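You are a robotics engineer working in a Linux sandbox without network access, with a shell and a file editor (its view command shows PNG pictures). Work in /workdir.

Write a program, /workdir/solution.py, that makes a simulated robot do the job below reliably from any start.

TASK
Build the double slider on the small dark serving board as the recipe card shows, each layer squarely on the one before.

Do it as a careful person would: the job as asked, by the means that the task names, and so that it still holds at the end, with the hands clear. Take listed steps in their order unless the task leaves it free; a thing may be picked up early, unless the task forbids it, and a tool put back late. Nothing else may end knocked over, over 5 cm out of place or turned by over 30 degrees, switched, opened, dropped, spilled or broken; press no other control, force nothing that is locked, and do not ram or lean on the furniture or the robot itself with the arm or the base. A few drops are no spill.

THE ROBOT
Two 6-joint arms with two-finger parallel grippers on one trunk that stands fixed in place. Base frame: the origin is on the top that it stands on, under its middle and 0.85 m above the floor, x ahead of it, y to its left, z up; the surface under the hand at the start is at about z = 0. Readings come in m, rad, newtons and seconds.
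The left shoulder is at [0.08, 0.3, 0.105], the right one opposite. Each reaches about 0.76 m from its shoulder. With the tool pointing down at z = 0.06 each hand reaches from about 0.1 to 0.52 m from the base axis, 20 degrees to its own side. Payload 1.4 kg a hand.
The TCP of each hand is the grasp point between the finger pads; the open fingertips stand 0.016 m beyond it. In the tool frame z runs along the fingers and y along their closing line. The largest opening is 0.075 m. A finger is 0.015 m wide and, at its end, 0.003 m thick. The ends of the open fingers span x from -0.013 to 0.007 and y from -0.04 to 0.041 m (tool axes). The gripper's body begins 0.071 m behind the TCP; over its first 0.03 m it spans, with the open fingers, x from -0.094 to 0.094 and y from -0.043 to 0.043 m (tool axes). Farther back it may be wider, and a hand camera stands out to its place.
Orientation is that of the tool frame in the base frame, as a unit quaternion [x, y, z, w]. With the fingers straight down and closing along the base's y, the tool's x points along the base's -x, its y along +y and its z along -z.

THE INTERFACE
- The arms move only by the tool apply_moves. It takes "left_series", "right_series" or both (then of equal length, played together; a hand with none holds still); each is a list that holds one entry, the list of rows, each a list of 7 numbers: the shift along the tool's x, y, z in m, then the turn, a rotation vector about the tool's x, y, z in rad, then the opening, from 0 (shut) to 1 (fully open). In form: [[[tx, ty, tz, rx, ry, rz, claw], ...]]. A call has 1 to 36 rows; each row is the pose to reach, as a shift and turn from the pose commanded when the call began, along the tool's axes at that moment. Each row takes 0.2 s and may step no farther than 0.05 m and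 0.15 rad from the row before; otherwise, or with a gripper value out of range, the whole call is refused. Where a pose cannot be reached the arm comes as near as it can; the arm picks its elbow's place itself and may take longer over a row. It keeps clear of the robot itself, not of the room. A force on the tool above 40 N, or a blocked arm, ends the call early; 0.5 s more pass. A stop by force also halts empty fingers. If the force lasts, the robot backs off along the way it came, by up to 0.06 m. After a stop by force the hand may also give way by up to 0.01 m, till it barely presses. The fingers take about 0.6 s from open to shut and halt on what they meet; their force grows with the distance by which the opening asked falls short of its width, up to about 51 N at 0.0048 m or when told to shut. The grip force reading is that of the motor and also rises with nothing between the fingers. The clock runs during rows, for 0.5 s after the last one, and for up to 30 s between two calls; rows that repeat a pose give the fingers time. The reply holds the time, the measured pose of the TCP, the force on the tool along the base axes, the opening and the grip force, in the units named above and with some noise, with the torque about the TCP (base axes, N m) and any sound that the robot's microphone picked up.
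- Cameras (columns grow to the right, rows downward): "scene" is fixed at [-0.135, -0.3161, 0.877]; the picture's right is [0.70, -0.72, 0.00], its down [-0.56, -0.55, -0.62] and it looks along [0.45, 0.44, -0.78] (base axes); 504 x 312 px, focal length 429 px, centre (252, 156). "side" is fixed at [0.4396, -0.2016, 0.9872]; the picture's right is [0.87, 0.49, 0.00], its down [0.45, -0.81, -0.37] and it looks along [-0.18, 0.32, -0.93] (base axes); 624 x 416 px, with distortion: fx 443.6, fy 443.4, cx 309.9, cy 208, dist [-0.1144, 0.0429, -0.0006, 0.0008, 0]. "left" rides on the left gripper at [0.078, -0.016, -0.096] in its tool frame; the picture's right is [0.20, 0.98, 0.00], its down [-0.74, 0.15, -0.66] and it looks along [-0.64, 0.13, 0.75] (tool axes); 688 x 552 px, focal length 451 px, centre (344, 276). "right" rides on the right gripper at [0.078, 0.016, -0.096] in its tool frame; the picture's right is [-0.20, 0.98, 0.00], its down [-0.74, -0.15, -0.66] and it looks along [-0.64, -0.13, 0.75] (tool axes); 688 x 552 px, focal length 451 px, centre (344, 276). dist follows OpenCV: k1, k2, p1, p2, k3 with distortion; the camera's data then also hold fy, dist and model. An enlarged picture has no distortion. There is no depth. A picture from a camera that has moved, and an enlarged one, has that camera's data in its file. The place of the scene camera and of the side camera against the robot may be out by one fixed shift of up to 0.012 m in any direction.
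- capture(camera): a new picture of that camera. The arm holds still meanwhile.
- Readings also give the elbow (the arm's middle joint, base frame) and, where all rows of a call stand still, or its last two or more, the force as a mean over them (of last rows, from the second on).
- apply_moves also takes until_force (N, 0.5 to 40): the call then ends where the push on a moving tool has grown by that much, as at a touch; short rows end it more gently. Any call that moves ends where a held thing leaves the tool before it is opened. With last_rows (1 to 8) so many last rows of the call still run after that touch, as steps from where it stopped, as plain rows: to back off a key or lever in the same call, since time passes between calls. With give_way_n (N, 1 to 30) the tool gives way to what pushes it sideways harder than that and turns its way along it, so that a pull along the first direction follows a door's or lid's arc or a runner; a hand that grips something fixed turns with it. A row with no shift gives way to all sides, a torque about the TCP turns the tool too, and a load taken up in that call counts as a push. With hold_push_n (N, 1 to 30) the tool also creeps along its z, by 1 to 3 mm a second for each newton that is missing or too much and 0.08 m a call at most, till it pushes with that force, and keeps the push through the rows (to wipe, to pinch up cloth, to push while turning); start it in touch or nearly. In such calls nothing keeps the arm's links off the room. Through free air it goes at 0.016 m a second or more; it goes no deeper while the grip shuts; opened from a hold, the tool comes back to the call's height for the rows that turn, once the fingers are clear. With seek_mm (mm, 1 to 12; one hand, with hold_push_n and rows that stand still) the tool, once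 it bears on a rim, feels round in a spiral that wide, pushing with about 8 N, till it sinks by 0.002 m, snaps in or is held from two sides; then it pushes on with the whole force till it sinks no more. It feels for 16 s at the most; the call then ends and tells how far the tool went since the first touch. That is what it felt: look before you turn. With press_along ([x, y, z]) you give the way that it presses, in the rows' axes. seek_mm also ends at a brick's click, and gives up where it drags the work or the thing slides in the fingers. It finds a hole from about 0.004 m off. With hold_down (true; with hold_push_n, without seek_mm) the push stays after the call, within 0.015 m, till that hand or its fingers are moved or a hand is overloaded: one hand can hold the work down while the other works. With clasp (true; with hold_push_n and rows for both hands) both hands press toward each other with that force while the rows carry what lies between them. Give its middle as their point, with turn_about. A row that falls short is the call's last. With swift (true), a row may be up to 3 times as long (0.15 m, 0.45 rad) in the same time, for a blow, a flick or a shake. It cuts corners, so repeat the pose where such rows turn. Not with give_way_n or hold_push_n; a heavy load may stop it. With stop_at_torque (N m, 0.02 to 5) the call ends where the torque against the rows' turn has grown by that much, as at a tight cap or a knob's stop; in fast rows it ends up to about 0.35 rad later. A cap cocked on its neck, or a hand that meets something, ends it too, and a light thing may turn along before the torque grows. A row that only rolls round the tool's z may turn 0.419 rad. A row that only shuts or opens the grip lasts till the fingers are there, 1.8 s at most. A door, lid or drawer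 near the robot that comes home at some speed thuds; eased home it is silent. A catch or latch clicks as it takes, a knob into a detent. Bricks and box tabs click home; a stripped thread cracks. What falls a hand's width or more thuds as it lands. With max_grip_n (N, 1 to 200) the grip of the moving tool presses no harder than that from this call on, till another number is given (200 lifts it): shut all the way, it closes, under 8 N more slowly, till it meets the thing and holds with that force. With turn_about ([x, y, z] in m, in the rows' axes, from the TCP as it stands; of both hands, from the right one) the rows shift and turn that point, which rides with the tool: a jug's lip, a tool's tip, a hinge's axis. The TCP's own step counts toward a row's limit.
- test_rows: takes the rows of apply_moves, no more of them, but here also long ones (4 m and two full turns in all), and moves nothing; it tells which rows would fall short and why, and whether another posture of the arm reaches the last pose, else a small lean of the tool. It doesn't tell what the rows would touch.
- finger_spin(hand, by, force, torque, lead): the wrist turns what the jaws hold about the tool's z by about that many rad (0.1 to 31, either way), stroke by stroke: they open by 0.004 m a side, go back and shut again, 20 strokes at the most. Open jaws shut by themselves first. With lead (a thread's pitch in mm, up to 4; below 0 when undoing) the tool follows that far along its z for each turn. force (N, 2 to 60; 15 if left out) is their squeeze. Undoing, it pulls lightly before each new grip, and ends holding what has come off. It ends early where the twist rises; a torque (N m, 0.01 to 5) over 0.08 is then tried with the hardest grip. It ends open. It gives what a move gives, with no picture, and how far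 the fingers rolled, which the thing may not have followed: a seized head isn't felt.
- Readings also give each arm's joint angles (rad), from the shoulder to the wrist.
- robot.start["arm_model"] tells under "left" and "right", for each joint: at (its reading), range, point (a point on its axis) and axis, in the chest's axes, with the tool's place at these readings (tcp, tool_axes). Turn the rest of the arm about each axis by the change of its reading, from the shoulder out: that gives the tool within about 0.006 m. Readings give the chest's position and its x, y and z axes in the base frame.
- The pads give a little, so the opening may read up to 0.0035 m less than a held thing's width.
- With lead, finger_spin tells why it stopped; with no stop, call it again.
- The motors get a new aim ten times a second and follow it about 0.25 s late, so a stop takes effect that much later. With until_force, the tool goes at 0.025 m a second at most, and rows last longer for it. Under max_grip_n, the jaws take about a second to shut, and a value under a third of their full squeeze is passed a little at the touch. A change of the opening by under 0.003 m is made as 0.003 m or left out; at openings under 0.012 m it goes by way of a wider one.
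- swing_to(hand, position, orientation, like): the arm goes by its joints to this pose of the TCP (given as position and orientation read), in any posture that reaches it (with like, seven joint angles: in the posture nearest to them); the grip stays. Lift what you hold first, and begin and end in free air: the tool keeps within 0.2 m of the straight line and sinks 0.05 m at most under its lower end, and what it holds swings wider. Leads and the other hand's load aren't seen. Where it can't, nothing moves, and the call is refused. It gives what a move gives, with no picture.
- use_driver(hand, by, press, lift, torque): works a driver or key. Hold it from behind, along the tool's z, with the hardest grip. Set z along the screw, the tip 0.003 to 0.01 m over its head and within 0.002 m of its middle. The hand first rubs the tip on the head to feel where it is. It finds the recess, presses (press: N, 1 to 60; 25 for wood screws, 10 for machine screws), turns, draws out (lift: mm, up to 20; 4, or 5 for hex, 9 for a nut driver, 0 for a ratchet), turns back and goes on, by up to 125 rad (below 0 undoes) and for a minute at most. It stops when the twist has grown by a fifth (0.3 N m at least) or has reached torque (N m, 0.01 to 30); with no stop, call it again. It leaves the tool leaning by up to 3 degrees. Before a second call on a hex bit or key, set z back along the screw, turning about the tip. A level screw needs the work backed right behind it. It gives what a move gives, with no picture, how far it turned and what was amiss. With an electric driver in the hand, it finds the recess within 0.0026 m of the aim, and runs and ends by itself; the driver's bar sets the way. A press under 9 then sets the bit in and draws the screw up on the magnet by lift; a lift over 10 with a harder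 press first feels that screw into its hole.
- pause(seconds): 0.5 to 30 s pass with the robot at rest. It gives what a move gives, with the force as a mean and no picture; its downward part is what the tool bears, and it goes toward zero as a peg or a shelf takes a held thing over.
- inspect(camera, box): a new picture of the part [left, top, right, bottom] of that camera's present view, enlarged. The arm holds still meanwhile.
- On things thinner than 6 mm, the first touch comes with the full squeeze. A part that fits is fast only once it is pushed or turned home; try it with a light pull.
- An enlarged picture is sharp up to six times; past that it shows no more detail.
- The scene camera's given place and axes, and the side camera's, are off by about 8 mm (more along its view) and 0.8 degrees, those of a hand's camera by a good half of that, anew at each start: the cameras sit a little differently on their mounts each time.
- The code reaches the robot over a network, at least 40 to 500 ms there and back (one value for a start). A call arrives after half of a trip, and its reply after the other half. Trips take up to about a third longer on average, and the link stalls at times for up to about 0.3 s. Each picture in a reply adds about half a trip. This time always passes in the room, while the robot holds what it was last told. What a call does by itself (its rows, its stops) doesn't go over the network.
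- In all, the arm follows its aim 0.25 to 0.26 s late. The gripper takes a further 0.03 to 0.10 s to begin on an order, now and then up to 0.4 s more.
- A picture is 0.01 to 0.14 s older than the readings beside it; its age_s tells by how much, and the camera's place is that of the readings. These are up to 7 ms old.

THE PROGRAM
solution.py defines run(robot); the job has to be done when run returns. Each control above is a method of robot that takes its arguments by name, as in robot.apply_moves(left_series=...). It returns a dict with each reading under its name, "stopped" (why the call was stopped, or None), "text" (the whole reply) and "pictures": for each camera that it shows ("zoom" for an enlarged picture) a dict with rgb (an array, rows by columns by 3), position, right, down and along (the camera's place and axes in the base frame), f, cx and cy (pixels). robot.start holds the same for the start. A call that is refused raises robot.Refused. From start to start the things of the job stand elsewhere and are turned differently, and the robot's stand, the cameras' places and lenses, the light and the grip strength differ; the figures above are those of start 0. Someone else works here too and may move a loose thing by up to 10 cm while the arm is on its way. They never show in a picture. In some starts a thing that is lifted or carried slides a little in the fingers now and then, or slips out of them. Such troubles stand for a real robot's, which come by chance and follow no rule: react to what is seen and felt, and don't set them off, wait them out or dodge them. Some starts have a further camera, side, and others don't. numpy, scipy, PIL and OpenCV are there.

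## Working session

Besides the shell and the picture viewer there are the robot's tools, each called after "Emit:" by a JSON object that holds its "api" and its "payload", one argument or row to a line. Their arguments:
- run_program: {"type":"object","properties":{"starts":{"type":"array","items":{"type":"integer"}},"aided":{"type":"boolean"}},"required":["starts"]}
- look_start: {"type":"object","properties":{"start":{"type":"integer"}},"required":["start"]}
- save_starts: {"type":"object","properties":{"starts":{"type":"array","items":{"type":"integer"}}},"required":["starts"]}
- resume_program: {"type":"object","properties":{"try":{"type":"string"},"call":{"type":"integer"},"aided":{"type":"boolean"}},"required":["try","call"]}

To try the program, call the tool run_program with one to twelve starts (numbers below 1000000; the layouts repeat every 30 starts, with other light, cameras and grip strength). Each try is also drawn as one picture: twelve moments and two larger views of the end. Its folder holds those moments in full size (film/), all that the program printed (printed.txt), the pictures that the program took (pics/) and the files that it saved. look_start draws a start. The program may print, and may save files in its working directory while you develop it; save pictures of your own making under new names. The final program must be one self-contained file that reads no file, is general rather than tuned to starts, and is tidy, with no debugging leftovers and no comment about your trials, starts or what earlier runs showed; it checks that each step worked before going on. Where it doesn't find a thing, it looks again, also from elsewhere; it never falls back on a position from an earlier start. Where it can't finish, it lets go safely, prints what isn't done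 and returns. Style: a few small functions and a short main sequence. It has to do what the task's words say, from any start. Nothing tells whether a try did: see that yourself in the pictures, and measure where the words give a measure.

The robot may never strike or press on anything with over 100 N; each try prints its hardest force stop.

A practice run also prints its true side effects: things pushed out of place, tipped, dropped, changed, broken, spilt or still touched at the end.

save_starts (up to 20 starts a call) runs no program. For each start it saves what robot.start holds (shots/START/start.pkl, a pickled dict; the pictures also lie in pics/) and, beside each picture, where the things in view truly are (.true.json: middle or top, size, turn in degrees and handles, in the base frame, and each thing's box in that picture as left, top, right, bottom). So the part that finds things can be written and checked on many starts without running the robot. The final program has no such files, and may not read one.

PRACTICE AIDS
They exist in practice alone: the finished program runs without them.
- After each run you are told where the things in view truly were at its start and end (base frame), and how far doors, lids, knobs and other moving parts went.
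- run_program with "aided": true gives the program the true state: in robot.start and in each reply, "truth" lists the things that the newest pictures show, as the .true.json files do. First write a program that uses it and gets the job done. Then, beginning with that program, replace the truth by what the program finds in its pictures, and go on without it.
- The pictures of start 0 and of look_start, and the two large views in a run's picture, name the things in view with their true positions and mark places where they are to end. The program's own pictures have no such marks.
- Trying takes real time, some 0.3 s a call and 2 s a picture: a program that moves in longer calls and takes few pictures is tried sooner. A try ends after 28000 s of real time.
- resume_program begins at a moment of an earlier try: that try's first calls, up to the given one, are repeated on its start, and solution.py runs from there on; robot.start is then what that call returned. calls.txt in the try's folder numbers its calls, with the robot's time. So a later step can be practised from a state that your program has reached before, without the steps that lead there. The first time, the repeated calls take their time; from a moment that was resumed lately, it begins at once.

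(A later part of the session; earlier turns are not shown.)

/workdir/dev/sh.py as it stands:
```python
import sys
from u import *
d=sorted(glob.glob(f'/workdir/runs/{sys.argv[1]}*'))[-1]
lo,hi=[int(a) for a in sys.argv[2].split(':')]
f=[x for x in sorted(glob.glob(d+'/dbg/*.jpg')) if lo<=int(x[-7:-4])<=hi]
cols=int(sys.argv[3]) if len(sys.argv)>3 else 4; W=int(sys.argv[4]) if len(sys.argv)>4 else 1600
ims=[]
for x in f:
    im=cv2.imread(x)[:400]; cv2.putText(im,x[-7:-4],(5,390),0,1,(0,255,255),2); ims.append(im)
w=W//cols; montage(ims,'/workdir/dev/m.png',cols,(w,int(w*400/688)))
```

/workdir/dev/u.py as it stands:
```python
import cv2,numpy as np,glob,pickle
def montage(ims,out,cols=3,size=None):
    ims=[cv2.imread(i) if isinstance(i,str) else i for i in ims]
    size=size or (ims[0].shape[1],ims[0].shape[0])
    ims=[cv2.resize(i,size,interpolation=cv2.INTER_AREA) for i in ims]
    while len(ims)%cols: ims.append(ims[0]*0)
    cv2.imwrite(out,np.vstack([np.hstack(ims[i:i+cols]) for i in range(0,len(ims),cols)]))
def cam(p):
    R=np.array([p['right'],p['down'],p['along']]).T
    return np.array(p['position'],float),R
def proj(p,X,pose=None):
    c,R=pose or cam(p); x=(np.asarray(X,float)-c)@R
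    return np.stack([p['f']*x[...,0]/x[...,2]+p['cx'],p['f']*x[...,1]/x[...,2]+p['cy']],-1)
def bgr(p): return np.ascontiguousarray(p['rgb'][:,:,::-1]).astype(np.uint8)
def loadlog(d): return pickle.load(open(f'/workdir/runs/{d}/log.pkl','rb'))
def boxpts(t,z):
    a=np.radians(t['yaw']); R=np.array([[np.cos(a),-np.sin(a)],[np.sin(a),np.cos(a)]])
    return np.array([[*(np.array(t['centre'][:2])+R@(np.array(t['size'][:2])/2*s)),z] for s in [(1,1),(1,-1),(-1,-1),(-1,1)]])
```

Emit:
{"api": "run_program", "payload": {
  "starts": [1,2,4,5,6,7],
  "aided": true
}}

```text
start 1: the program ran to its end; ended at 386 s after 179 calls; force stops 0; side effects: none; picture: runs/011_start1/film.png
truly, at the start (base frame, m): slider heel middle [0.273, -0.155, 0.012]; lettuce leaf middle [0.321, 0.236, 0.013], its own corners [[0.288, 0.247, 0.013], [0.311, 0.202, 0.013], [0.353, 0.225, 0.013], [0.331, 0.268, 0.013]], 100% lying open; tomato slice middle [0.241, 0.195, 0.017]; slider patty middle [0.266, -0.235, 0.011]; slider patty middle [0.357, -0.241, 0.01]; cheddar slice middle [0.277, 0.124, 0.013], its own corners [[0.241, 0.135, 0.013], [0.265, 0.088, 0.013], [0.313, 0.112, 0.013], [0.289, 0.16, 0.013]], 100% lying open; cheddar slice middle [0.357, 0.165, 0.013], its own corners [[0.321, 0.174, 0.013], [0.348, 0.128, 0.013], [0.394, 0.155, 0.013], [0.367, 0.201, 0.013]], 100% lying open; slider crown middle [0.363, -0.165, 0.015]; serving board middle [0.253, -0.02, 0.01], turned -90.0 degrees; bun tray middle [0.314, -0.199, 0.006], turned -96.0 degrees; garnish tray middle [0.299, 0.18, 0.006], turned -63.0 degrees; recipe card middle [0.578, -0.05, 0.133], turned -79.0 degrees
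truly, at the end (base frame, m): slider heel middle [0.254, -0.019, 0.027]; lettuce leaf middle [0.257, -0.022, 0.036], its own corners [[0.268, 0.012, 0.036], [0.223, -0.012, 0.036], [0.246, -0.054, 0.036], [0.289, -0.031, 0.036]], 100% lying open; tomato slice middle [0.256, -0.02, 0.041]; slider patty middle [0.257, -0.019, 0.053]; slider patty middle [0.255, -0.019, 0.068]; cheddar slice middle [0.257, -0.023, 0.06], its own corners [[0.267, 0.013, 0.06], [0.221, -0.012, 0.06], [0.246, -0.059, 0.059], [0.293, -0.033, 0.059]], 100% lying open; cheddar slice middle [0.254, -0.019, 0.075], its own corners [[0.265, 0.017, 0.074], [0.219, -0.008, 0.075], [0.243, -0.055, 0.074], [0.291, -0.03, 0.075]], 100% lying open; slider crown middle [0.254, -0.02, 0.088]; serving board middle [0.253, -0.02, 0.01], turned -90.0 degrees; bun tray middle [0.314, -0.199, 0.006], turned -96.0 degrees; garnish tray middle [0.299, 0.18, 0.006], turned -63.0 degrees; recipe card middle [0.578, -0.05, 0.133], turned -79.0 degrees

start 2: the program ran to its end; ended at 373 s after 228 calls; force stops 0; side effects: none; picture: runs/011_start2/film.png
truly, at the start (base frame, m): slider heel middle [0.418, -0.369, 0.012]; lettuce leaf middle [0.2, -0.036, 0.013], its own corners [[0.165, -0.034, 0.013], [0.199, -0.071, 0.013], [0.233, -0.038, 0.013], [0.201, -0.002, 0.013]], 100% lying open; tomato slice middle [0.133, -0.096, 0.017]; slider patty middle [0.479, -0.421, 0.011]; slider patty middle [0.537, -0.351, 0.01]; cheddar slice middle [0.187, -0.156, 0.013], its own corners [[0.15, -0.154, 0.013], [0.185, -0.193, 0.013], [0.225, -0.157, 0.013], [0.189, -0.118, 0.013]], 100% lying open; cheddar slice middle [0.254, -0.095, 0.013], its own corners [[0.216, -0.096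, 0.013], [0.255, -0.132, 0.013], [0.291, -0.094, 0.013], [0.253, -0.057, 0.013]], 100% lying open; slider crown middle [0.479, -0.301, 0.015]; serving board middle [0.334, -0.26, 0.01], turned -45.0 degrees; bun tray middle [0.478, -0.361, 0.006], turned -42.0 degrees; recipe card middle [0.58, -0.063, 0.133], turned -53.0 degrees; garnish tray middle [0.193, -0.096, 0.006], turned -48.0 degrees
truly, at the end (base frame, m): slider heel middle [0.337, -0.26, 0.027]; lettuce leaf middle [0.33, -0.262, 0.036], its own corners [[0.303, -0.239, 0.036], [0.308, -0.289, 0.036], [0.356, -0.283, 0.036], [0.351, -0.235, 0.036]], 100% lying open; tomato slice middle [0.334, -0.26, 0.041]; slider patty middle [0.341, -0.258, 0.053]; slider patty middle [0.335, -0.258, 0.068]; cheddar slice middle [0.338, -0.26, 0.075], its own corners [[0.308, -0.237, 0.075], [0.314, -0.29, 0.075], [0.367, -0.284, 0.074], [0.361, -0.231, 0.075]], 100% lying open; cheddar slice middle [0.337, -0.26, 0.06], its own corners [[0.309, -0.236, 0.059], [0.314, -0.289, 0.059], [0.367, -0.284, 0.06], [0.362, -0.231, 0.06]], 100% lying open; slider crown middle [0.337, -0.26, 0.087]; serving board middle [0.334, -0.26, 0.01], turned -45.0 degrees; bun tray middle [0.478, -0.361, 0.006], turned -42.0 degrees; garnish tray middle [0.193, -0.096, 0.006], turned -48.0 degrees; recipe card middle [0.58, -0.063, 0.133], turned -53.0 degrees

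start 4: the program ran to its end; ended at 265 s after 149 calls; force stops 0; side effects: none; picture: runs/011_start4/film.png
truly, at the start (base frame, m): slider heel middle [0.287, -0.218, 0.012]; lettuce leaf middle [0.319, 0.177, 0.013], its own corners [[0.296, 0.204, 0.013], [0.293, 0.154, 0.013], [0.34, 0.151, 0.013], [0.344, 0.199, 0.013]], 100% lying open; tomato slice middle [0.229, 0.184, 0.017]; slider patty middle [0.286, -0.298, 0.011]; slider patty middle [0.377, -0.297, 0.01]; cheddar slice middle [0.223, 0.104, 0.013], its own corners [[0.199, 0.132, 0.013], [0.195, 0.079, 0.013], [0.248, 0.075, 0.013], [0.252, 0.128, 0.013]], 100% lying open; cheddar slice middle [0.313, 0.097, 0.013], its own corners [[0.287, 0.124, 0.013], [0.286, 0.071, 0.013], [0.34, 0.07, 0.013], [0.34, 0.124, 0.013]], 100% lying open; slider crown middle [0.377, -0.221, 0.015]; serving board middle [0.303, -0.07, 0.01], turned -90.0 degrees; bun tray middle [0.331, -0.258, 0.006], turned -92.0 degrees; garnish tray middle [0.271, 0.14, 0.006], turned -94.0 degrees; recipe card middle [0.572, -0.108, 0.133], turned -82.0 degrees
truly, at the end (base frame, m): slider heel middle [0.305, -0.068, 0.028]; lettuce leaf middle [0.089, 0.08, 0.001], its own corners [[0.103, 0.048, 0.001], [0.121, 0.095, 0.001], [0.076, 0.111, 0.001], [0.059, 0.066, 0.001]], 100% lying open; tomato slice middle [0.229, 0.184, 0.017]; slider patty middle [0.286, -0.298, 0.011]; slider patty middle [0.377, -0.297, 0.01]; cheddar slice middle [0.223, 0.104, 0.013], its own corners [[0.199, 0.132, 0.013], [0.195, 0.079, 0.013], [0.248, 0.075, 0.013], [0.252, 0.128, 0.013]], 100% lying open; cheddar slice middle [0.313, 0.097, 0.013], its own corners [[0.287, 0.124, 0.013], [0.286, 0.071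, 0.013], [0.34, 0.07, 0.013], [0.34, 0.124, 0.013]], 100% lying open; slider crown middle [0.378, -0.221, 0.015]; serving board middle [0.303, -0.07, 0.01], turned -90.0 degrees; bun tray middle [0.331, -0.259, 0.006], turned -92.0 degrees; garnish tray middle [0.271, 0.14, 0.006], turned -94.0 degrees; recipe card middle [0.572, -0.108, 0.133], turned -82.0 degrees
Not done: no arm reaches both the lettuce and the board. Still to be stacked: lettuce, tomato, patty, cheddar, patty, cheddar, crown.

start 5: the program ran to its end; ended at 249 s after 149 calls; force stops 0; side effects: none; picture: runs/011_start5/film.png
truly, at the start (base frame, m): slider heel middle [0.244, -0.22, 0.012]; lettuce leaf middle [0.307, 0.169, 0.013], its own corners [[0.287, 0.198, 0.013], [0.28, 0.148, 0.013], [0.327, 0.142, 0.013], [0.334, 0.19, 0.013]], 100% lying open; tomato slice middle [0.218, 0.182, 0.017]; slider patty middle [0.254, -0.3, 0.011]; slider patty middle [0.344, -0.286, 0.01]; cheddar slice middle [0.207, 0.103, 0.013], its own corners [[0.185, 0.132, 0.013], [0.177, 0.08, 0.013], [0.23, 0.072, 0.013], [0.237, 0.125, 0.013]], 100% lying open; cheddar slice middle [0.296, 0.09, 0.013], its own corners [[0.272, 0.118, 0.013], [0.268, 0.066, 0.013], [0.321, 0.062, 0.013], [0.325, 0.115, 0.013]], 100% lying open; slider crown middle [0.334, -0.211, 0.015]; serving board middle [0.303, -0.07, 0.01], turned -90.0 degrees; bun tray middle [0.293, -0.254, 0.006], turned -84.0 degrees; garnish tray middle [0.257, 0.136, 0.006], turned -98.0 degrees; recipe card middle [0.559, -0.052, 0.133], turned -95.0 degrees
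truly, at the end (base frame, m): slider heel middle [0.306, -0.068, 0.028]; lettuce leaf middle [0.349, 0.174, 0.013], its own corners [[0.375, 0.198, 0.013], [0.325, 0.199, 0.013], [0.325, 0.151, 0.013], [0.373, 0.15, 0.013]], 100% lying open; tomato slice middle [0.241, 0.198, 0.017]; slider patty middle [0.254, -0.3, 0.011]; slider patty middle [0.344, -0.286, 0.01]; cheddar slice middle [0.208, 0.123, 0.013], its own corners [[0.192, 0.157, 0.013], [0.175, 0.106, 0.013], [0.225, 0.089, 0.013], [0.242, 0.14, 0.013]], 100% lying open; cheddar slice middle [0.29, 0.094, 0.013], its own corners [[0.27, 0.126, 0.013], [0.258, 0.075, 0.013], [0.31, 0.062, 0.013], [0.322, 0.114, 0.013]], 100% lying open; slider crown middle [0.334, -0.211, 0.015]; serving board middle [0.303, -0.07, 0.01], turned -90.0 degrees; bun tray middle [0.293, -0.254, 0.006], turned -84.0 degrees; garnish tray middle [0.264, 0.148, 0.006], turned -110.0 degrees; recipe card middle [0.559, -0.052, 0.133], turned -95.0 degrees
Not done: the lettuce will not sit squarely on the stack. Still to be stacked: lettuce, tomato, patty, cheddar, patty, cheddar, crown.

start 6: the program ran to its end; ended at 223 s after 95 calls; force stops 0; side effects: none; picture: runs/011_start6/film.png
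truly, at the start (base frame, m): slider heel middle [0.174, -0.169, 0.012]; lettuce leaf middle [0.255, 0.215, 0.013], its own corners [[0.231, 0.24, 0.013], [0.231, 0.189, 0.013], [0.279, 0.191, 0.013], [0.279, 0.239, 0.013]], 100% lying open; tomato slice middle [0.165, 0.214, 0.017]; slider patty middle [0.183, -0.249, 0.011]; slider patty middle [0.274, -0.235, 0.01]; cheddar slice middle [0.166, 0.134, 0.013], its own corners [[0.139, 0.16, 0.013], [0.14, 0.107, 0.013], [0.193, 0.107, 0.013], [0.192, 0.161, 0.013]], 100% lying open; cheddar slice middle [0.256, 0.135, 0.013], its own corners [[0.228, 0.159, 0.013], [0.232, 0.106, 0.013], [0.285, 0.11, 0.013], [0.281, 0.164, 0.013]], 100% lying open; slider crown middle [0.264, -0.16, 0.015]; serving board middle [0.164, -0.015, 0.01], turned -177.0 degrees; bun tray middle [0.223, -0.203, 0.006], turned -84.0 degrees; garnish tray middle [0.211, 0.174, 0.006], turned -90.0 degrees; recipe card middle [0.548, 0.002, 0.133], turned -72.0 degrees
truly, at the end (base frame, m): slider heel middle [0.166, -0.014, 0.028]; lettuce leaf middle [0.167, -0.012, 0.037], its own corners [[0.172, 0.023, 0.037], [0.132, -0.008, 0.037], [0.161, -0.045, 0.037], [0.2, -0.016, 0.037]], 100% lying open; tomato slice middle [0.165, 0.214, 0.017]; slider patty middle [0.183, -0.249, 0.011]; slider patty middle [0.274, -0.235, 0.01]; cheddar slice middle [0.166, 0.134, 0.013], its own corners [[0.139, 0.16, 0.013], [0.14, 0.107, 0.013], [0.193, 0.107, 0.013], [0.192, 0.161, 0.013]], 100% lying open; cheddar slice middle [0.256, 0.135, 0.013], its own corners [[0.228, 0.159, 0.013], [0.232, 0.106, 0.013], [0.285, 0.11, 0.013], [0.281, 0.164, 0.013]], 100% lying open; slider crown middle [0.264, -0.16, 0.015]; serving board middle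 [0.164, -0.015, 0.01], turned -177.0 degrees; bun tray middle [0.223, -0.203, 0.006], turned -84.0 degrees; garnish tray middle [0.211, 0.174, 0.006], turned -90.0 degrees; recipe card middle [0.548, 0.002, 0.133], turned -72.0 degrees
Not done: I cannot find the tomato. Still to be stacked: tomato, patty, cheddar, patty, cheddar, crown.

start 7: the program ran to its end; ended at 282 s after 166 calls; force stops 0; side effects: slider tomato is still touched; picture: runs/011_start7/film.png
truly, at the start (base frame, m): slider heel middle [0.278, -0.222, 0.012]; lettuce leaf middle [0.317, 0.185, 0.013], its own corners [[0.292, 0.21, 0.013], [0.294, 0.159, 0.013], [0.342, 0.161, 0.013], [0.34, 0.21, 0.013]], 100% lying open; tomato slice middle [0.228, 0.182, 0.017]; slider patty middle [0.277, -0.303, 0.011]; slider patty middle [0.369, -0.301, 0.01]; cheddar slice middle [0.23, 0.102, 0.013], its own corners [[0.202, 0.128, 0.013], [0.204, 0.075, 0.013], [0.257, 0.076, 0.013], [0.256, 0.13, 0.013]], 100% lying open; cheddar slice middle [0.32, 0.105, 0.013], its own corners [[0.291, 0.129, 0.013], [0.296, 0.076, 0.013], [0.349, 0.081, 0.013], [0.344, 0.134, 0.013]], 100% lying open; slider crown middle [0.369, -0.225, 0.015]; serving board middle [0.274, -0.064, 0.01], turned 104.0 degrees; bun tray middle [0.322, -0.263, 0.006], turned -92.0 degrees; garnish tray middle [0.274, 0.144, 0.006], turned -88.0 degrees; recipe card middle [0.653, -0.033, 0.133], turned -90.0 degrees
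truly, at the end (base frame, m): slider heel middle [0.276, -0.062, 0.028]; lettuce leaf middle [0.126, 0.234, 0.008], its own corners [[0.104, 0.261, 0.003], [0.099, 0.212, 0.01], [0.146, 0.208, 0.011], [0.152, 0.255, 0.003]], 100% lying open; tomato slice middle [0.122, 0.21, 0.005]; slider patty middle [0.277, -0.303, 0.011]; slider patty middle [0.369, -0.301, 0.01]; cheddar slice middle [0.144, 0.128, 0.013], its own corners [[0.131, 0.163, 0.013], [0.109, 0.115, 0.013], [0.158, 0.093, 0.013], [0.18, 0.141, 0.013]], 100% lying open; cheddar slice middle [0.297, 0.109, 0.011], its own corners [[0.261, 0.116, 0.006], [0.304, 0.145, 0.014], [0.334, 0.102, 0.013], [0.291, 0.072, 0.007]], 100% lying open; slider crown middle [0.369, -0.225, 0.015]; serving board middle [0.274, -0.064, 0.01], turned 104.0 degrees; bun tray middle [0.322, -0.263, 0.006], turned -92.0 degrees; garnish tray middle [0.228, 0.13, 0.006], turned -118.0 degrees
Not done: I cannot find the lettuce. Still to be stacked: lettuce, tomato, patty, cheddar, patty, cheddar, crown.
```

View /workdir/runs/010_start0/film.png

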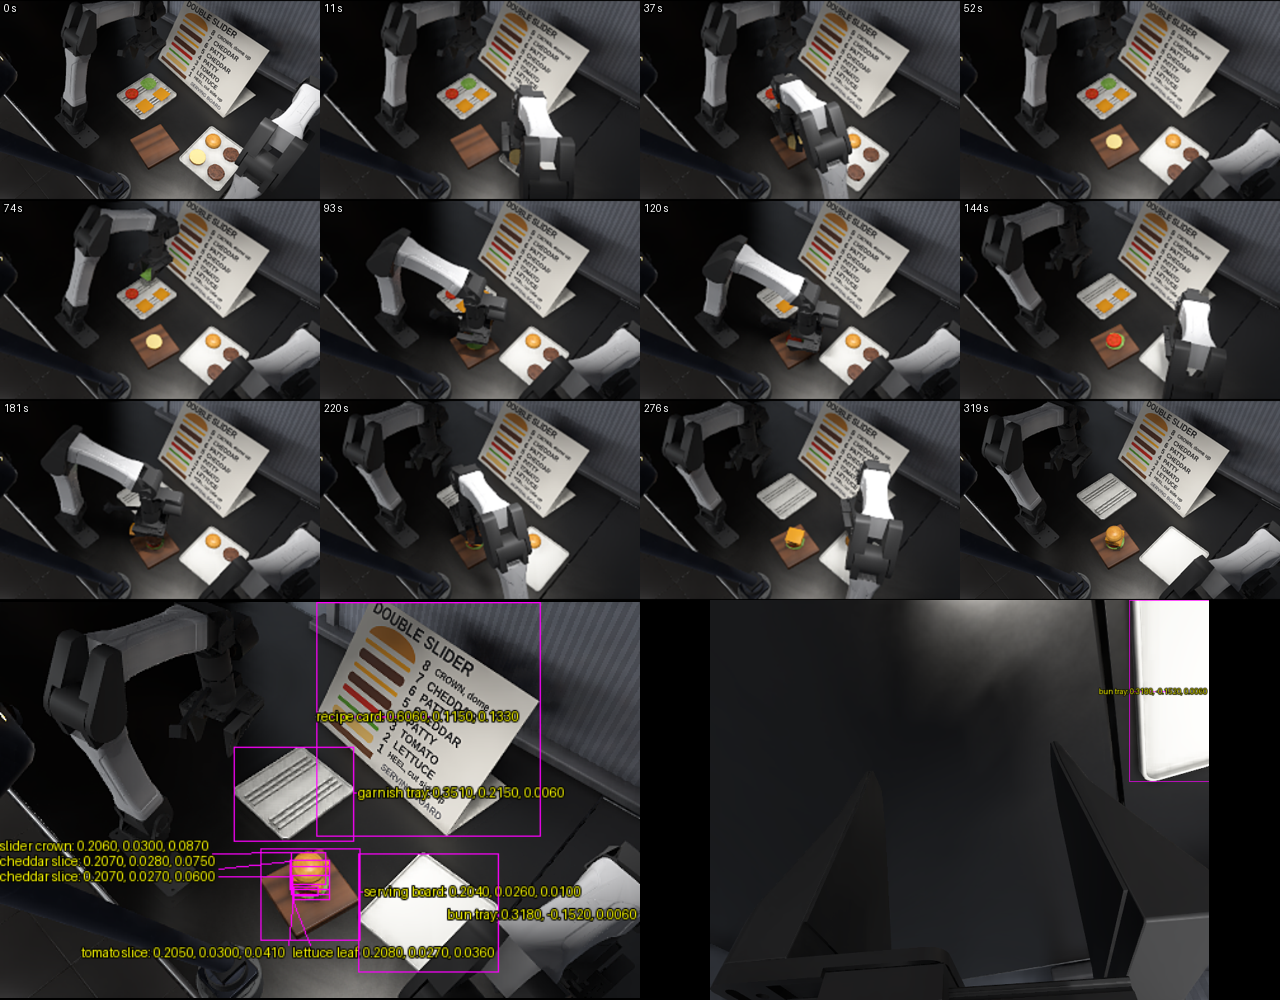

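```bash
cd /workdir; for s in 4 5; do echo == $s; cut -c1-170 runs/011_start$s/notes.txt | grep -v '   try' | head -70; done
```

```text
== 4
2 survey heel [ 290. -220.    4.]
5   look r pat 1.00/1.00 cro 1.00/1.00 pat 1.00/0.69 hee 0.98/1.00 tra 0.88/0.91
7 survey board [308. -72.   0.]
9   look r cro 0.93/1.00 hee 0.93/0.73 tra 1.00/0.24 boa 0.76/0.99 che 1.00/0.84
9 plan heel right 0 0.4189
12   look r cro 1.00/0.53 boa 0.48/0.45 hee 0.96/1.00 pat 1.00/1.00 pat 1.00/0.72 tra 0.94/0.72
15   look r cro 1.00/0.42 boa 0.62/0.33 hee 0.93/1.00 pat 1.00/0.68 pat 0.98/0.78 tra 0.86/0.36
17   look r cro 1.00/0.34 boa 0.45/0.18 hee 0.88/1.00 pat 1.00/0.51 pat 0.94/0.44 tra 0.78/0.32
17 arrived [-0.2 -1.8 -0.2]
20   look r hee 0.97/0.70 cro 0.78/0.18 boa 0.61/0.33 pat 1.00/0.64 pat 0.98/0.90 tra 0.90/0.31
20 held [-0.1  0.1 -2.8 -0.3] 0.0502
22   look r hee 0.95/0.72 cro 0.80/0.41 boa 0.73/0.76 tra 1.00/0.17
26   look r hee 1.00/0.71 boa 0.97/0.64
28   look r hee 1.00/0.71 boa 0.97/0.63
28 arrived [-0.3  0.8  1. ]
28 release [-1.6  0.  -1.4 -1.1] 0.0502
31   look r hee 0.97/1.00 cro 0.74/0.28 boa 0.82/0.81 tra 1.00/0.12
31 placed [  1.6   1.9  20.  756.4]
33 survey lettuce [322. 176.  12.]
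37   look l boa 0.92/0.12 che 0.98/1.00 let 1.00/1.00 tom 0.86/0.75 che 1.00/0.74 tra 1.00/0.49
37 plan lettuce left 0.1 0.3603
40   look l tom 1.00/0.45 che 1.00/0.24 che 1.00/0.65 let 1.00/1.00 tra 1.00/0.28
44   look l tom 1.00/0.06 che 1.00/0.41 let 1.00/1.00 tra 1.00/0.11
47   look l tom 1.00/0.14 che 1.00/0.23 let 1.00/0.95
47 arrived [ 0.  -0.4 -1.9]
50   look l let 0.45/0.74 che 1.00/0.83 tra 1.00/0.12
50 held [-0.8  0.1  5.4  6. ] 0.0531
52     fill 0.4832511
52   look l hee 0.26/0.82 cro 0.96/0.75 boa 0.72/0.81 che 0.96/0.22 tra 0.88/0.28 GONE-lettuce 0.16/0.75
52 approach broken 0
52 survey lettuce [280.7 -18.3  67.5]
55   look r hee 0.94/1.00 cro 0.96/0.53 tom 1.00/0.46 boa 0.75/1.00 che 1.00/0.59 che 1.00/0.81 tra 0.96/0.16 tra 0.97/0.74
57 survey lettuce [304. 388.  12.]
60   look l
60 survey lettuce [388. 326.  12.]
62   look l tra 0.91/0.07
65 survey lettuce [304. 388.  12.]
67   look l
67 survey lettuce [390. 326.  12.]
69   look l tra 0.92/0.07
69 survey lettuce [308.9 325.   64.1]
71   look l tra 0.95/0.14
71 survey lettuce [290.4 202.6  64.1]
73   look l tom 0.84/0.76 boa 0.93/0.12 che 1.00/0.76 che 1.00/0.57 tra 0.77/0.44
73 survey lettuce [215.5 104.2  64.1]
75   look l hee 0.95/0.72 tom 0.91/1.00 boa 0.53/0.58 che 1.00/1.00 che 0.56/0.62 tra 0.78/0.75
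75 survey lettuce [127.   59.1  64.1]
77   look l tom 0.86/0.45 boa 0.90/0.38 che 1.00/1.00 che 0.98/1.00 tra 0.95/0.46 let 1.00/1.00
77 plan lettuce left 0.7 -0.5585
80   look l boa 0.76/0.18 che 1.00/0.06 let 1.00/1.00
82   look l boa 0.33/0.13 let 0.90/1.00
86   look l boa 0.50/0.14 let 0.87/1.00
86 arrived [0.6 1.3 2.6]
91     fill 0.00015548943
91   look l boa 0.68/0.14 let 0.80/1.00 GONE-lettuce 0.00/0.82
91 held [  91.9   75.1    1.3 -147.8] 0.0522
91 plan lettuce left 0.7 -0.5585
94   look l boa 0.77/0.16 let 1.00/1.00
96   look l boa 0.45/0.12 let 0.87/1.00
100   look l boa 0.30/0.12 let 0.85/1.00
100 arrived [0.  2.2 2.3]
104     fill 6.1463696e-05
104   look l boa 0.71/0.13 let 0.80/1.00 GONE-lettuce 0.00/0.85
104 held [  91.7   75.1    1.5 -129.1] 0.0541
104 plan lettuce left 0.7 -0.5585
107   look l boa 0.65/0.16 let 1.00/1.00
111   look l boa 0.55/0.12 let 0.90/1.00
115   look l boa 0.45/0.12 let 0.85/1.00
115 arrived [-0.2  1.5  3.1]
119     fill 0.0
== 5
2 survey heel [ 232. -218.    4.]
5   look r hee 0.91/1.00 pat 0.98/1.00 cro 1.00/1.00 tra 1.00/0.88 tra 0.86/0.51
7 survey board [292. -68.   0.]
9   look r cro 0.73/1.00 hee 0.95/0.53 tra 1.00/0.24 che 0.79/0.62
9 survey board [598.  48.   0.]
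13   look l let 1.00/1.00 che 0.98/1.00
16 survey board [292. -68.   0.]
18   look r cro 0.77/1.00 hee 1.00/0.41 tra 1.00/0.20 che 0.90/0.81
18 survey board [598.  46.   0.]
21   look l che 0.98/0.90 let 1.00/0.71
21 survey board [308.8 324.9  64. ]
23   look l let 1.00/0.65
23 survey board [290.3 202.5  64. ]
25   look l che 1.00/0.65 let 1.00/1.00 tom 0.97/0.68 che 1.00/0.68 GONE-cheddar 0.22/0.68
25 survey board [215.4 104.1  64. ]
27   look l tom 0.92/1.00 che 1.00/1.00 che 1.00/0.92 let 1.00/1.00 boa 0.82/0.64
27 plan heel right 0 0.4189
31   look r cro 1.00/0.60 boa 0.81/0.38 hee 0.88/1.00 pat 1.00/0.69 tra 1.00/0.41 pat 0.93/0.80
33   look r cro 1.00/0.45 boa 0.50/0.24 hee 0.90/1.00 pat 0.87/0.45 pat 1.00/0.44 tra 0.98/0.32
35   look r cro 1.00/0.36 boa 0.62/0.18 hee 0.85/0.97 pat 0.67/0.20 pat 1.00/0.38 tra 0.77/0.28
35 arrived [-1.2  0.3 -0.4]
38   look r hee 0.88/0.72 boa 0.76/0.29 pat 1.00/0.49 pat 0.91/0.74 tra 1.00/0.26
38 held [-0.8  0.1 -2.4  2.2] 0.05
40   look r hee 1.00/0.72 cro 0.70/0.44 boa 0.93/0.76 tra 1.00/0.11 tra 1.00/0.09 che 0.00/0.24
43   look r hee 1.00/0.71 boa 1.00/0.58 tra 1.00/0.08 che 0.00/0.19
45   look r hee 1.00/0.70 boa 1.00/0.58 tra 1.00/0.06
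45 arrived [ 0.3 -0.5  1.6]
45 release [-2.8  0.5 -1.1 -1.6] 0.05
48   look r hee 1.00/1.00 cro 0.42/0.28 boa 1.00/0.78 tra 1.00/0.07
48 placed [  2.    1.   20.2 785.9]
48 plan lettuce left 0.1 0
52   look l boa 0.50/0.07 tom 0.95/0.44 che 1.00/0.41 che 1.00/0.57 let 1.00/1.00
54   look l tom 1.00/0.13 che 1.00/0.12 che 1.00/0.54 let 1.00/1.00
56   look l tom 0.93/0.17 che 1.00/0.12 che 0.94/0.39 let 1.00/0.98
56 arrived [-0.4 -0.7  0.4]
59     fill 0.38743258
59   look l boa 0.65/0.14 che 0.91/0.17 che 1.00/0.91 let 1.00/0.95 GONE-lettuce 0.02/0.77
59 held [339.1 177.9   0.5  88.7] 0.0528
59 plan lettuce left 0.1 0
62   look l boa 0.70/0.06 che 0.93/0.12 che 1.00/0.96 let 1.00/1.00
64   look l che 1.00/0.59 let 1.00/1.00
66   look l che 0.95/0.40 let 1.00/1.00
66 arrived [-0.8 -0.   1.1]
69 SAYS stopped in row 5 (left hand): the held thing left the tool; the commanded pose is now the measured one
70     fill 0.7158589
70   look l let 0.08/0.73 che 0.94/0.69
70 held [ 0.6 -0.   0.6  0.4] 0.0532
72     fill 0.0
72   look l hee 0.90/1.00 cro 0.75/0.25 boa 0.86/0.79 tra 0.66/0.30 tra 0.80/0.24 GONE-lettuce 0.00/0.72 GONE-cheddar 0.38/0.52
72 approach broken 0
72 survey lettuce [261.2  -1.   68.7]
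75   look r hee 0.95/1.00 cro 0.74/0.40 boa 0.65/0.97 tra 1.00/0.09 che 0.00/0.41 che 0.92/1.00
77 survey lettuce [326. 182.  12.]
80   look l hee 0.60/0.25 boa 0.61/0.40 tom 1.00/0.44 che 0.47/1.00 che 0.83/0.50 let 1.00/1.00
80 plan lettuce left 0.1 0
83   look l tom 1.00/0.09 che 1.00/0.90 let 1.00/1.00 che 0.80/0.12
85   look l che 0.96/0.57 let 1.00/1.00
87   look l che 0.90/0.39 let 1.00/0.98
87 arrived [-0.2  0.1  0.4]
90 SAYS stopped in row 6 (left hand): the held thing left the tool; the commanded pose is now the measured one
91     fill 0.4166189
91   look l che 0.87/0.76 let 1.00/1.00 GONE-lettuce 0.07/0.72
91 held [339.5 183.1   2.  108.5] 0.0532
91 plan lettuce left 0.1 0
94   look l che 0.94/1.00 let 1.00/1.00
96   look l che 0.98/0.56 let 1.00/1.00
98   look l che 1.00/0.42 let 1.00/0.96
98 arrived [ 1.4 -0.6  0.7]
101 SAYS stopped in row 6 (left hand): the held thing left the tool; the commanded pose is now the measured one
102     fill 0.4441004
```

```bash
cd /workdir/dev; python3 sh.py 011_start4 37:56 3 1600; cp m.png m1.png; python3 sh.py 011_start5 48:72 3 1600; cp m.png m2.png; python3 lg.py 011_start4 44:53; cat lg.py
```

```text
45 l 6 82.8 [ 6.   1.8 24.5 -9.9 28.8  2.5] 73.0 | [315.6 172.5  23.5] 0.072 0.0 [-1.1, 0.4, 2.8]  
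46 l 4 84.3 [ -3.6  -0.5  -7.9  11.3 -30.1  -1.4] 73.0 | [316.7 172.7  23.2] 0.072 0.1 [5.5, -3.6, 0.3]  
48 l 3 88.1 [0. 0. 0. 0. 0. 0.] 53.0 | [316.5 172.8  23.2] 0.0531 0.1 [5.4, -3.2, -0.3]  
49 l 10 90.9 [-11.1  -3.3 -56.4   2.6  -6.7  -0.1] 53.0 | [316.6 173.4  72.7] 0.0531 0.1 [-0.2, -0.3, -4.4]  
51 l 16 95.2 [  38.6 -200.1    9.5  105.9   44.4  909.8] 53.0 | [275.4 -25.2  79. ] 0.0531 0.1 [-4.6, 7.7, -2.6]  
53 l 20 100.6 [  297.5   209.9   -93.7   -99.4    49.8 -1182.4] 53.0 | [269.4 345.9 125.2] 0.0531 0.0 [-4.4, -2.9, -3.8]  
import pickle,glob,sys,numpy as np
np.set_printoptions(precision=1,suppress=True,linewidth=220)
def ld(n): return pickle.load(open(sorted(glob.glob(f'/workdir/runs/{n}*'))[-1]+'/log.pkl','rb'))
if __name__=='__main__':
  st,L,F=ld(sys.argv[1]); lo,hi=map(int,sys.argv[2].split(':'))
  for i,(n,k,r) in enumerate(L,1):
    if lo<=i<=hi and n=='apply_moves':
        h='left' if 'left_series' in k else 'right'; rows=np.array(k[h+'_series'][0])
        print(i,h[0],len(rows),'%.1f'%r['time_s'],rows[-1,:6]*1e3,'%.1f'%(rows[-1,6]*75),'|',np.array(r[h+'_position'])*1e3,r[h+'_grip_width'],r[h+'_gripper_force'],r[h+'_wrist_force'],(r['stopped'] or '')[:30], r.get('sound',''))
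```

View /workdir/dev/m1.png

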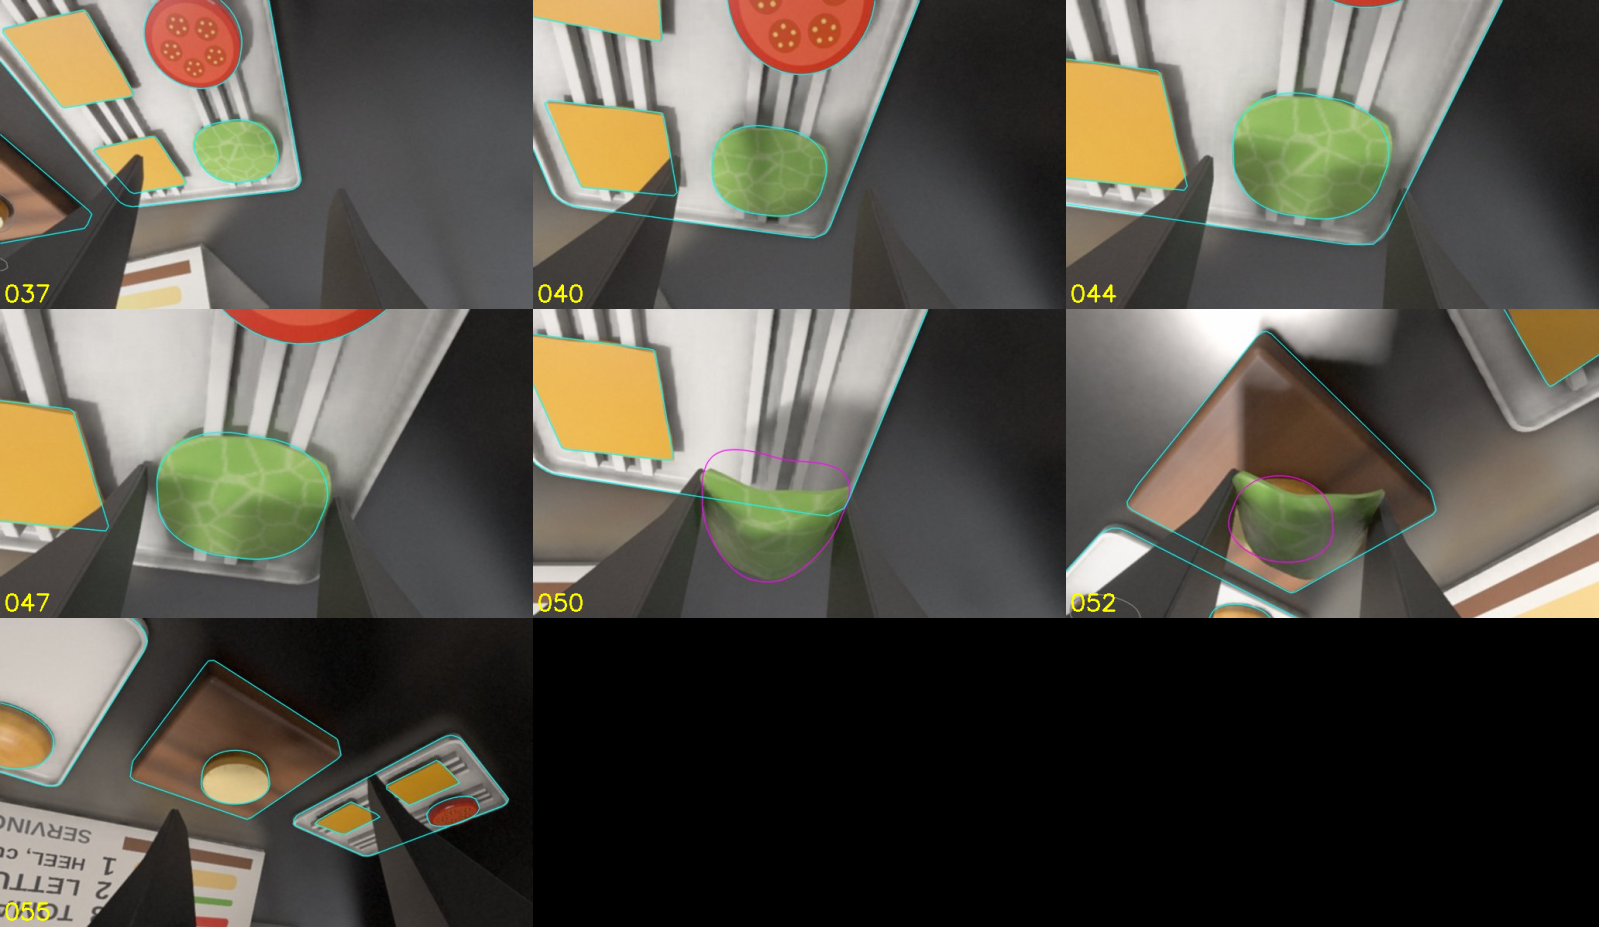

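View /workdir/dev/m2.png

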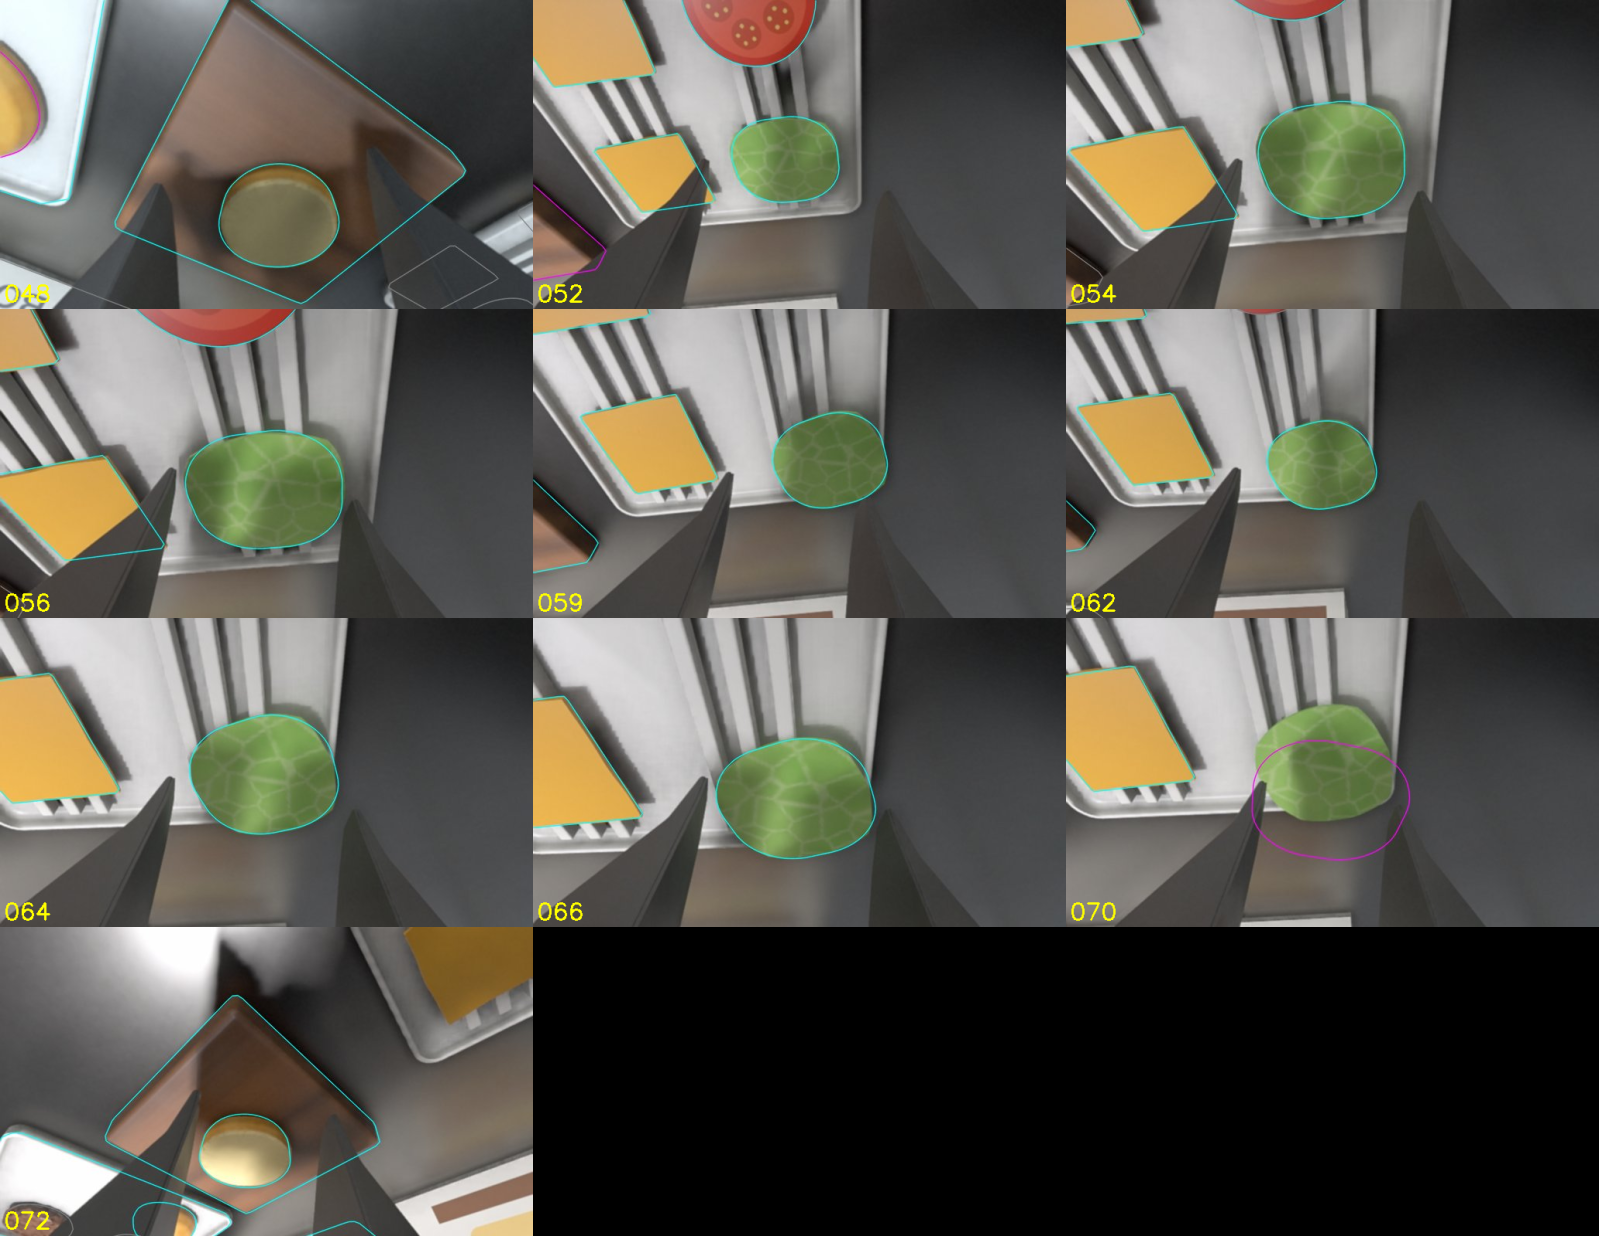

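```bash
cd /workdir; for s in 6 7; do echo == $s; cut -c1-170 runs/011_start$s/notes.txt | grep -v '   try' | sed -n '14,75p'; done
```

```text
== 6
25 release [-0.1 -0.2 -2.7 -4.3] 0.0501
28   look l hee 1.00/1.00 cro 0.94/1.00 boa 0.71/0.74 pat 1.00/0.74 pat 1.00/0.54 tra 0.64/0.56
28 placed [    2.3     0.     19.7 -1276.3]
30 survey lettuce [264. 220.  12.]
32   look l let 1.00/1.00 che 1.00/0.76 tra 0.77/0.49
32 plan lettuce left 0 0
35   look l che 0.89/0.54 let 1.00/1.00 tra 0.26/0.24
37   look l che 0.93/0.32 let 1.00/1.00
40   look l che 1.00/0.20 let 1.00/0.97
40 arrived [ 0.1 -0.1  0.5]
43   look l let 0.57/0.75 che 1.00/0.69 tra 0.74/0.27
43 held [ 0.8 -0.1  3.6 -8.9] 0.053
45   look l let 0.54/0.75 cro 0.63/0.59 boa 0.79/0.71 che 0.88/0.17 tra 0.65/0.24
48   look l let 0.52/0.75 hee 1.00/0.49 cro 0.78/0.62 boa 0.94/0.43 tra 0.96/0.20
50   look l let 0.49/0.75 hee 1.00/0.36 cro 0.76/0.45 boa 0.97/0.47 tra 1.00/0.19
50 arrived [-0.4  0.1  0.9]
50 release [  1.5  -0.3   3.4 -35. ] 0.053
53   look l let 1.00/1.00 cro 0.88/0.52 boa 0.83/0.76 tra 0.95/0.35
53 placed [    3.1     2.2    36.1 -1307.2]
58 survey tomato [172. 218.  12.]
60   look l boa 1.00/0.21 che 1.00/1.00 tra 0.92/0.27
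60 survey tomato [308.8 324.9  64.1]
62   look l
62 survey tomato [290.3 202.5  64.1]
64   look l che 1.00/0.92 tra 0.48/0.98
64 survey tomato [215.4 104.1  64.1]
66   look l let 0.59/0.35 boa 0.94/0.56 che 1.00/1.00
66 survey tomato [126.9  59.   64.1]
68   look l let 0.97/1.00 cro 0.96/1.00 boa 0.96/0.91 che 1.00/0.85
68 survey tomato [477.9 341.8  64.1]
70   look l tra 0.44/0.36
70 survey tomato [446.8 136.3  64.1]
72   look l che 1.00/0.26 tra 0.41/0.92
72 survey tomato [321.1 -29.1  64.1]
75   look r let 1.00/0.88 cro 1.00/0.74 boa 0.98/0.35 pat 1.00/0.30 che 0.95/0.63 tra 0.96/0.15
75 survey tomato [ 172.3 -104.8   64.1]
77   look r let 1.00/0.61 cro 0.87/1.00 boa 0.96/0.78 pat 1.00/0.17 pat 1.00/0.60 che 0.96/1.00 tra 1.00/0.33
77 survey tomato [ 308.8 -325.1   64.1]
79   look r pat 0.89/0.71 tra 1.00/0.15
79 survey tomato [ 290.3 -202.7   64.1]
81   look r cro 0.94/1.00 boa 1.00/0.09 pat 1.00/1.00 tra 1.00/0.42
81 survey tomato [ 215.4 -104.3   64.1]
83   look r let 1.00/0.47 cro 0.94/1.00 boa 1.00/0.70 pat 0.96/0.88 tra 1.00/0.29
83 survey tomato [126.9 -59.2  64.1]
85   look r let 1.00/1.00 cro 0.58/0.58 boa 0.98/0.92 che 1.00/1.00 tra 1.00/0.18 che 0.89/1.00
85 survey tomato [ 477.9 -342.    64.1]
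87   look r
87 survey tomato [ 446.8 -136.5   64.1]
89   look r cro 0.75/0.32 pat 1.00/0.26 tra 1.00/0.15
89 survey tomato [321.1  28.9  64.1]
92   look l let 0.88/0.73 cro 0.86/0.50 boa 1.00/0.35 che 1.00/0.85
92 survey tomato [172.3 104.6  64.1]
94   look l let 1.00/0.48 cro 0.96/1.00 boa 0.99/0.68 che 1.00/0.78 GONE-cheddar 0.17/0.89
== 7
26   look r hee 1.00/0.70 boa 1.00/0.60 che 1.00/0.12
26 arrived [ 0.3 -0.3  0.8]
26 release [-1.3  0.6 -2.1 -0.1] 0.05
29   look r hee 0.98/1.00 boa 0.99/0.79 tra 0.50/0.07
29 placed [  2.1   0.7  20.1 592.9]
31 survey lettuce [332. 192.  12.]
35   look l tom 1.00/0.40 boa 0.87/0.24 che 1.00/0.57 let 1.00/1.00 che 1.00/0.88 tra 1.00/0.49
35 plan lettuce left 0.15 0.4459
39   look l tom 0.97/0.46 che 1.00/0.29 che 1.00/0.73 let 1.00/1.00 tra 1.00/0.39
41   look l tom 1.00/0.11 che 1.00/0.80 let 1.00/1.00 tra 1.00/0.15
43   look l tom 1.00/0.18 che 1.00/0.57 let 1.00/0.94 tra 1.00/0.10
43 arrived [-0.1 -0.6  0.2]
46     fill 0.16693738
46   look l che 1.00/1.00 tra 1.00/0.28 let 1.00/1.00 GONE-lettuce 0.00/0.76
46 held [315.1 190.8  11.7  61. ] 0.0522
46 plan lettuce left 0.1 0.4429
49   look l tom 1.00/0.44 che 1.00/0.25 che 1.00/0.78 let 1.00/1.00 tra 1.00/0.35
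51   look l tom 1.00/0.13 che 1.00/0.71 let 1.00/1.00 tra 1.00/0.17
55   look l tom 1.00/0.19 che 1.00/0.51 let 1.00/1.00 tra 1.00/0.13
55 arrived [-3.8  0.1  4.1]
55 plan lettuce left 0.1 0.4468
58   look l tom 1.00/0.39 che 1.00/0.17 che 1.00/0.79 let 1.00/1.00 tra 1.00/0.38
61   look l tom 1.00/0.08 che 1.00/0.71 let 1.00/1.00 tra 1.00/0.17
65   look l tom 1.00/0.17 che 1.00/0.50 let 1.00/1.00 tra 1.00/0.14
65 arrived [-3.8  1.3  4.4]
65 plan lettuce left 0.1 0.4471
68   look l tom 1.00/0.38 che 1.00/0.18 che 1.00/0.80 let 1.00/1.00 tra 1.00/0.37
71   look l tom 1.00/0.06 che 0.99/0.71 let 1.00/1.00 tra 1.00/0.17
75   look l tom 1.00/0.16 che 1.00/0.50 let 1.00/1.00 tra 1.00/0.13
75 arrived [-3.1  1.8  4.4]
75 plan lettuce left 0.1 0.4445
78   look l tom 1.00/0.42 che 1.00/0.24 che 1.00/0.76 let 1.00/1.00 tra 1.00/0.38
81   look l tom 1.00/0.07 che 1.00/0.74 let 1.00/1.00 tra 1.00/0.18
85   look l tom 1.00/0.20 che 1.00/0.48 let 1.00/1.00 tra 1.00/0.14
85 arrived [-5.3  1.5  4. ]
85 plan lettuce left 0.1 0.4442
88   look l tom 1.00/0.43 che 1.00/0.24 che 1.00/0.74 let 1.00/1.00 tra 1.00/0.38
91   look l tom 1.00/0.06 che 1.00/0.74 let 1.00/1.00 tra 1.00/0.17
95   look l tom 1.00/0.20 che 1.00/0.49 let 1.00/1.00 tra 1.00/0.14
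95 arrived [-5.4  1.3  4.2]
95 plan lettuce left 0.1 0.4464
98   look l tom 1.00/0.42 che 1.00/0.23 che 1.00/0.76 let 1.00/1.00 tra 1.00/0.38
102   look l che 1.00/0.78 let 1.00/1.00 tra 1.00/0.16
106   look l tom 1.00/0.15 che 1.00/0.45 let 1.00/1.00 tra 1.00/0.11
106 arrived [-0.4  1.4  0.3]
110   look l let 0.86/0.77 tra 0.00/0.17 GONE-cheddar 0.00/1.00
110 held [1.9 0.  3.5 2.2] 0.0622
112   look l let 0.87/0.77 cro 0.88/0.86 tra 0.89/0.27 GONE-board 0.23/0.75
112 approach broken 0
112 survey board [275.3 -63.3  -0.1]
114     fill 0.0
114   look l tom 0.00/0.19 GONE-lettuce 0.00/0.77 GONE-cheddar 0.00/0.94 GONE-tray 0.08/0.37
116 survey board [290. -58.   0.]
117 SAYS stopped in row 11 (left hand): the held thing left the tool; the commanded pose is now the measured one
119   look r cro 0.92/0.84 tom 0.00/0.96 tra 0.94/0.21 boa 0.73/0.95
119 survey lettuce [233.1 260.8 121.3]
122   look l che 0.78/1.00 GONE-tomato 0.00/1.00
124 survey lettuce [138. 242.  12.]
126   look l boa 0.90/0.21 che 0.90/0.74 tra 0.91/0.47
129 survey lettuce [138. 242.  12.]
131   look l boa 0.89/0.20 che 0.90/0.71 tra 0.91/0.50
131 survey lettuce [308.7 325.1  64.1]
```

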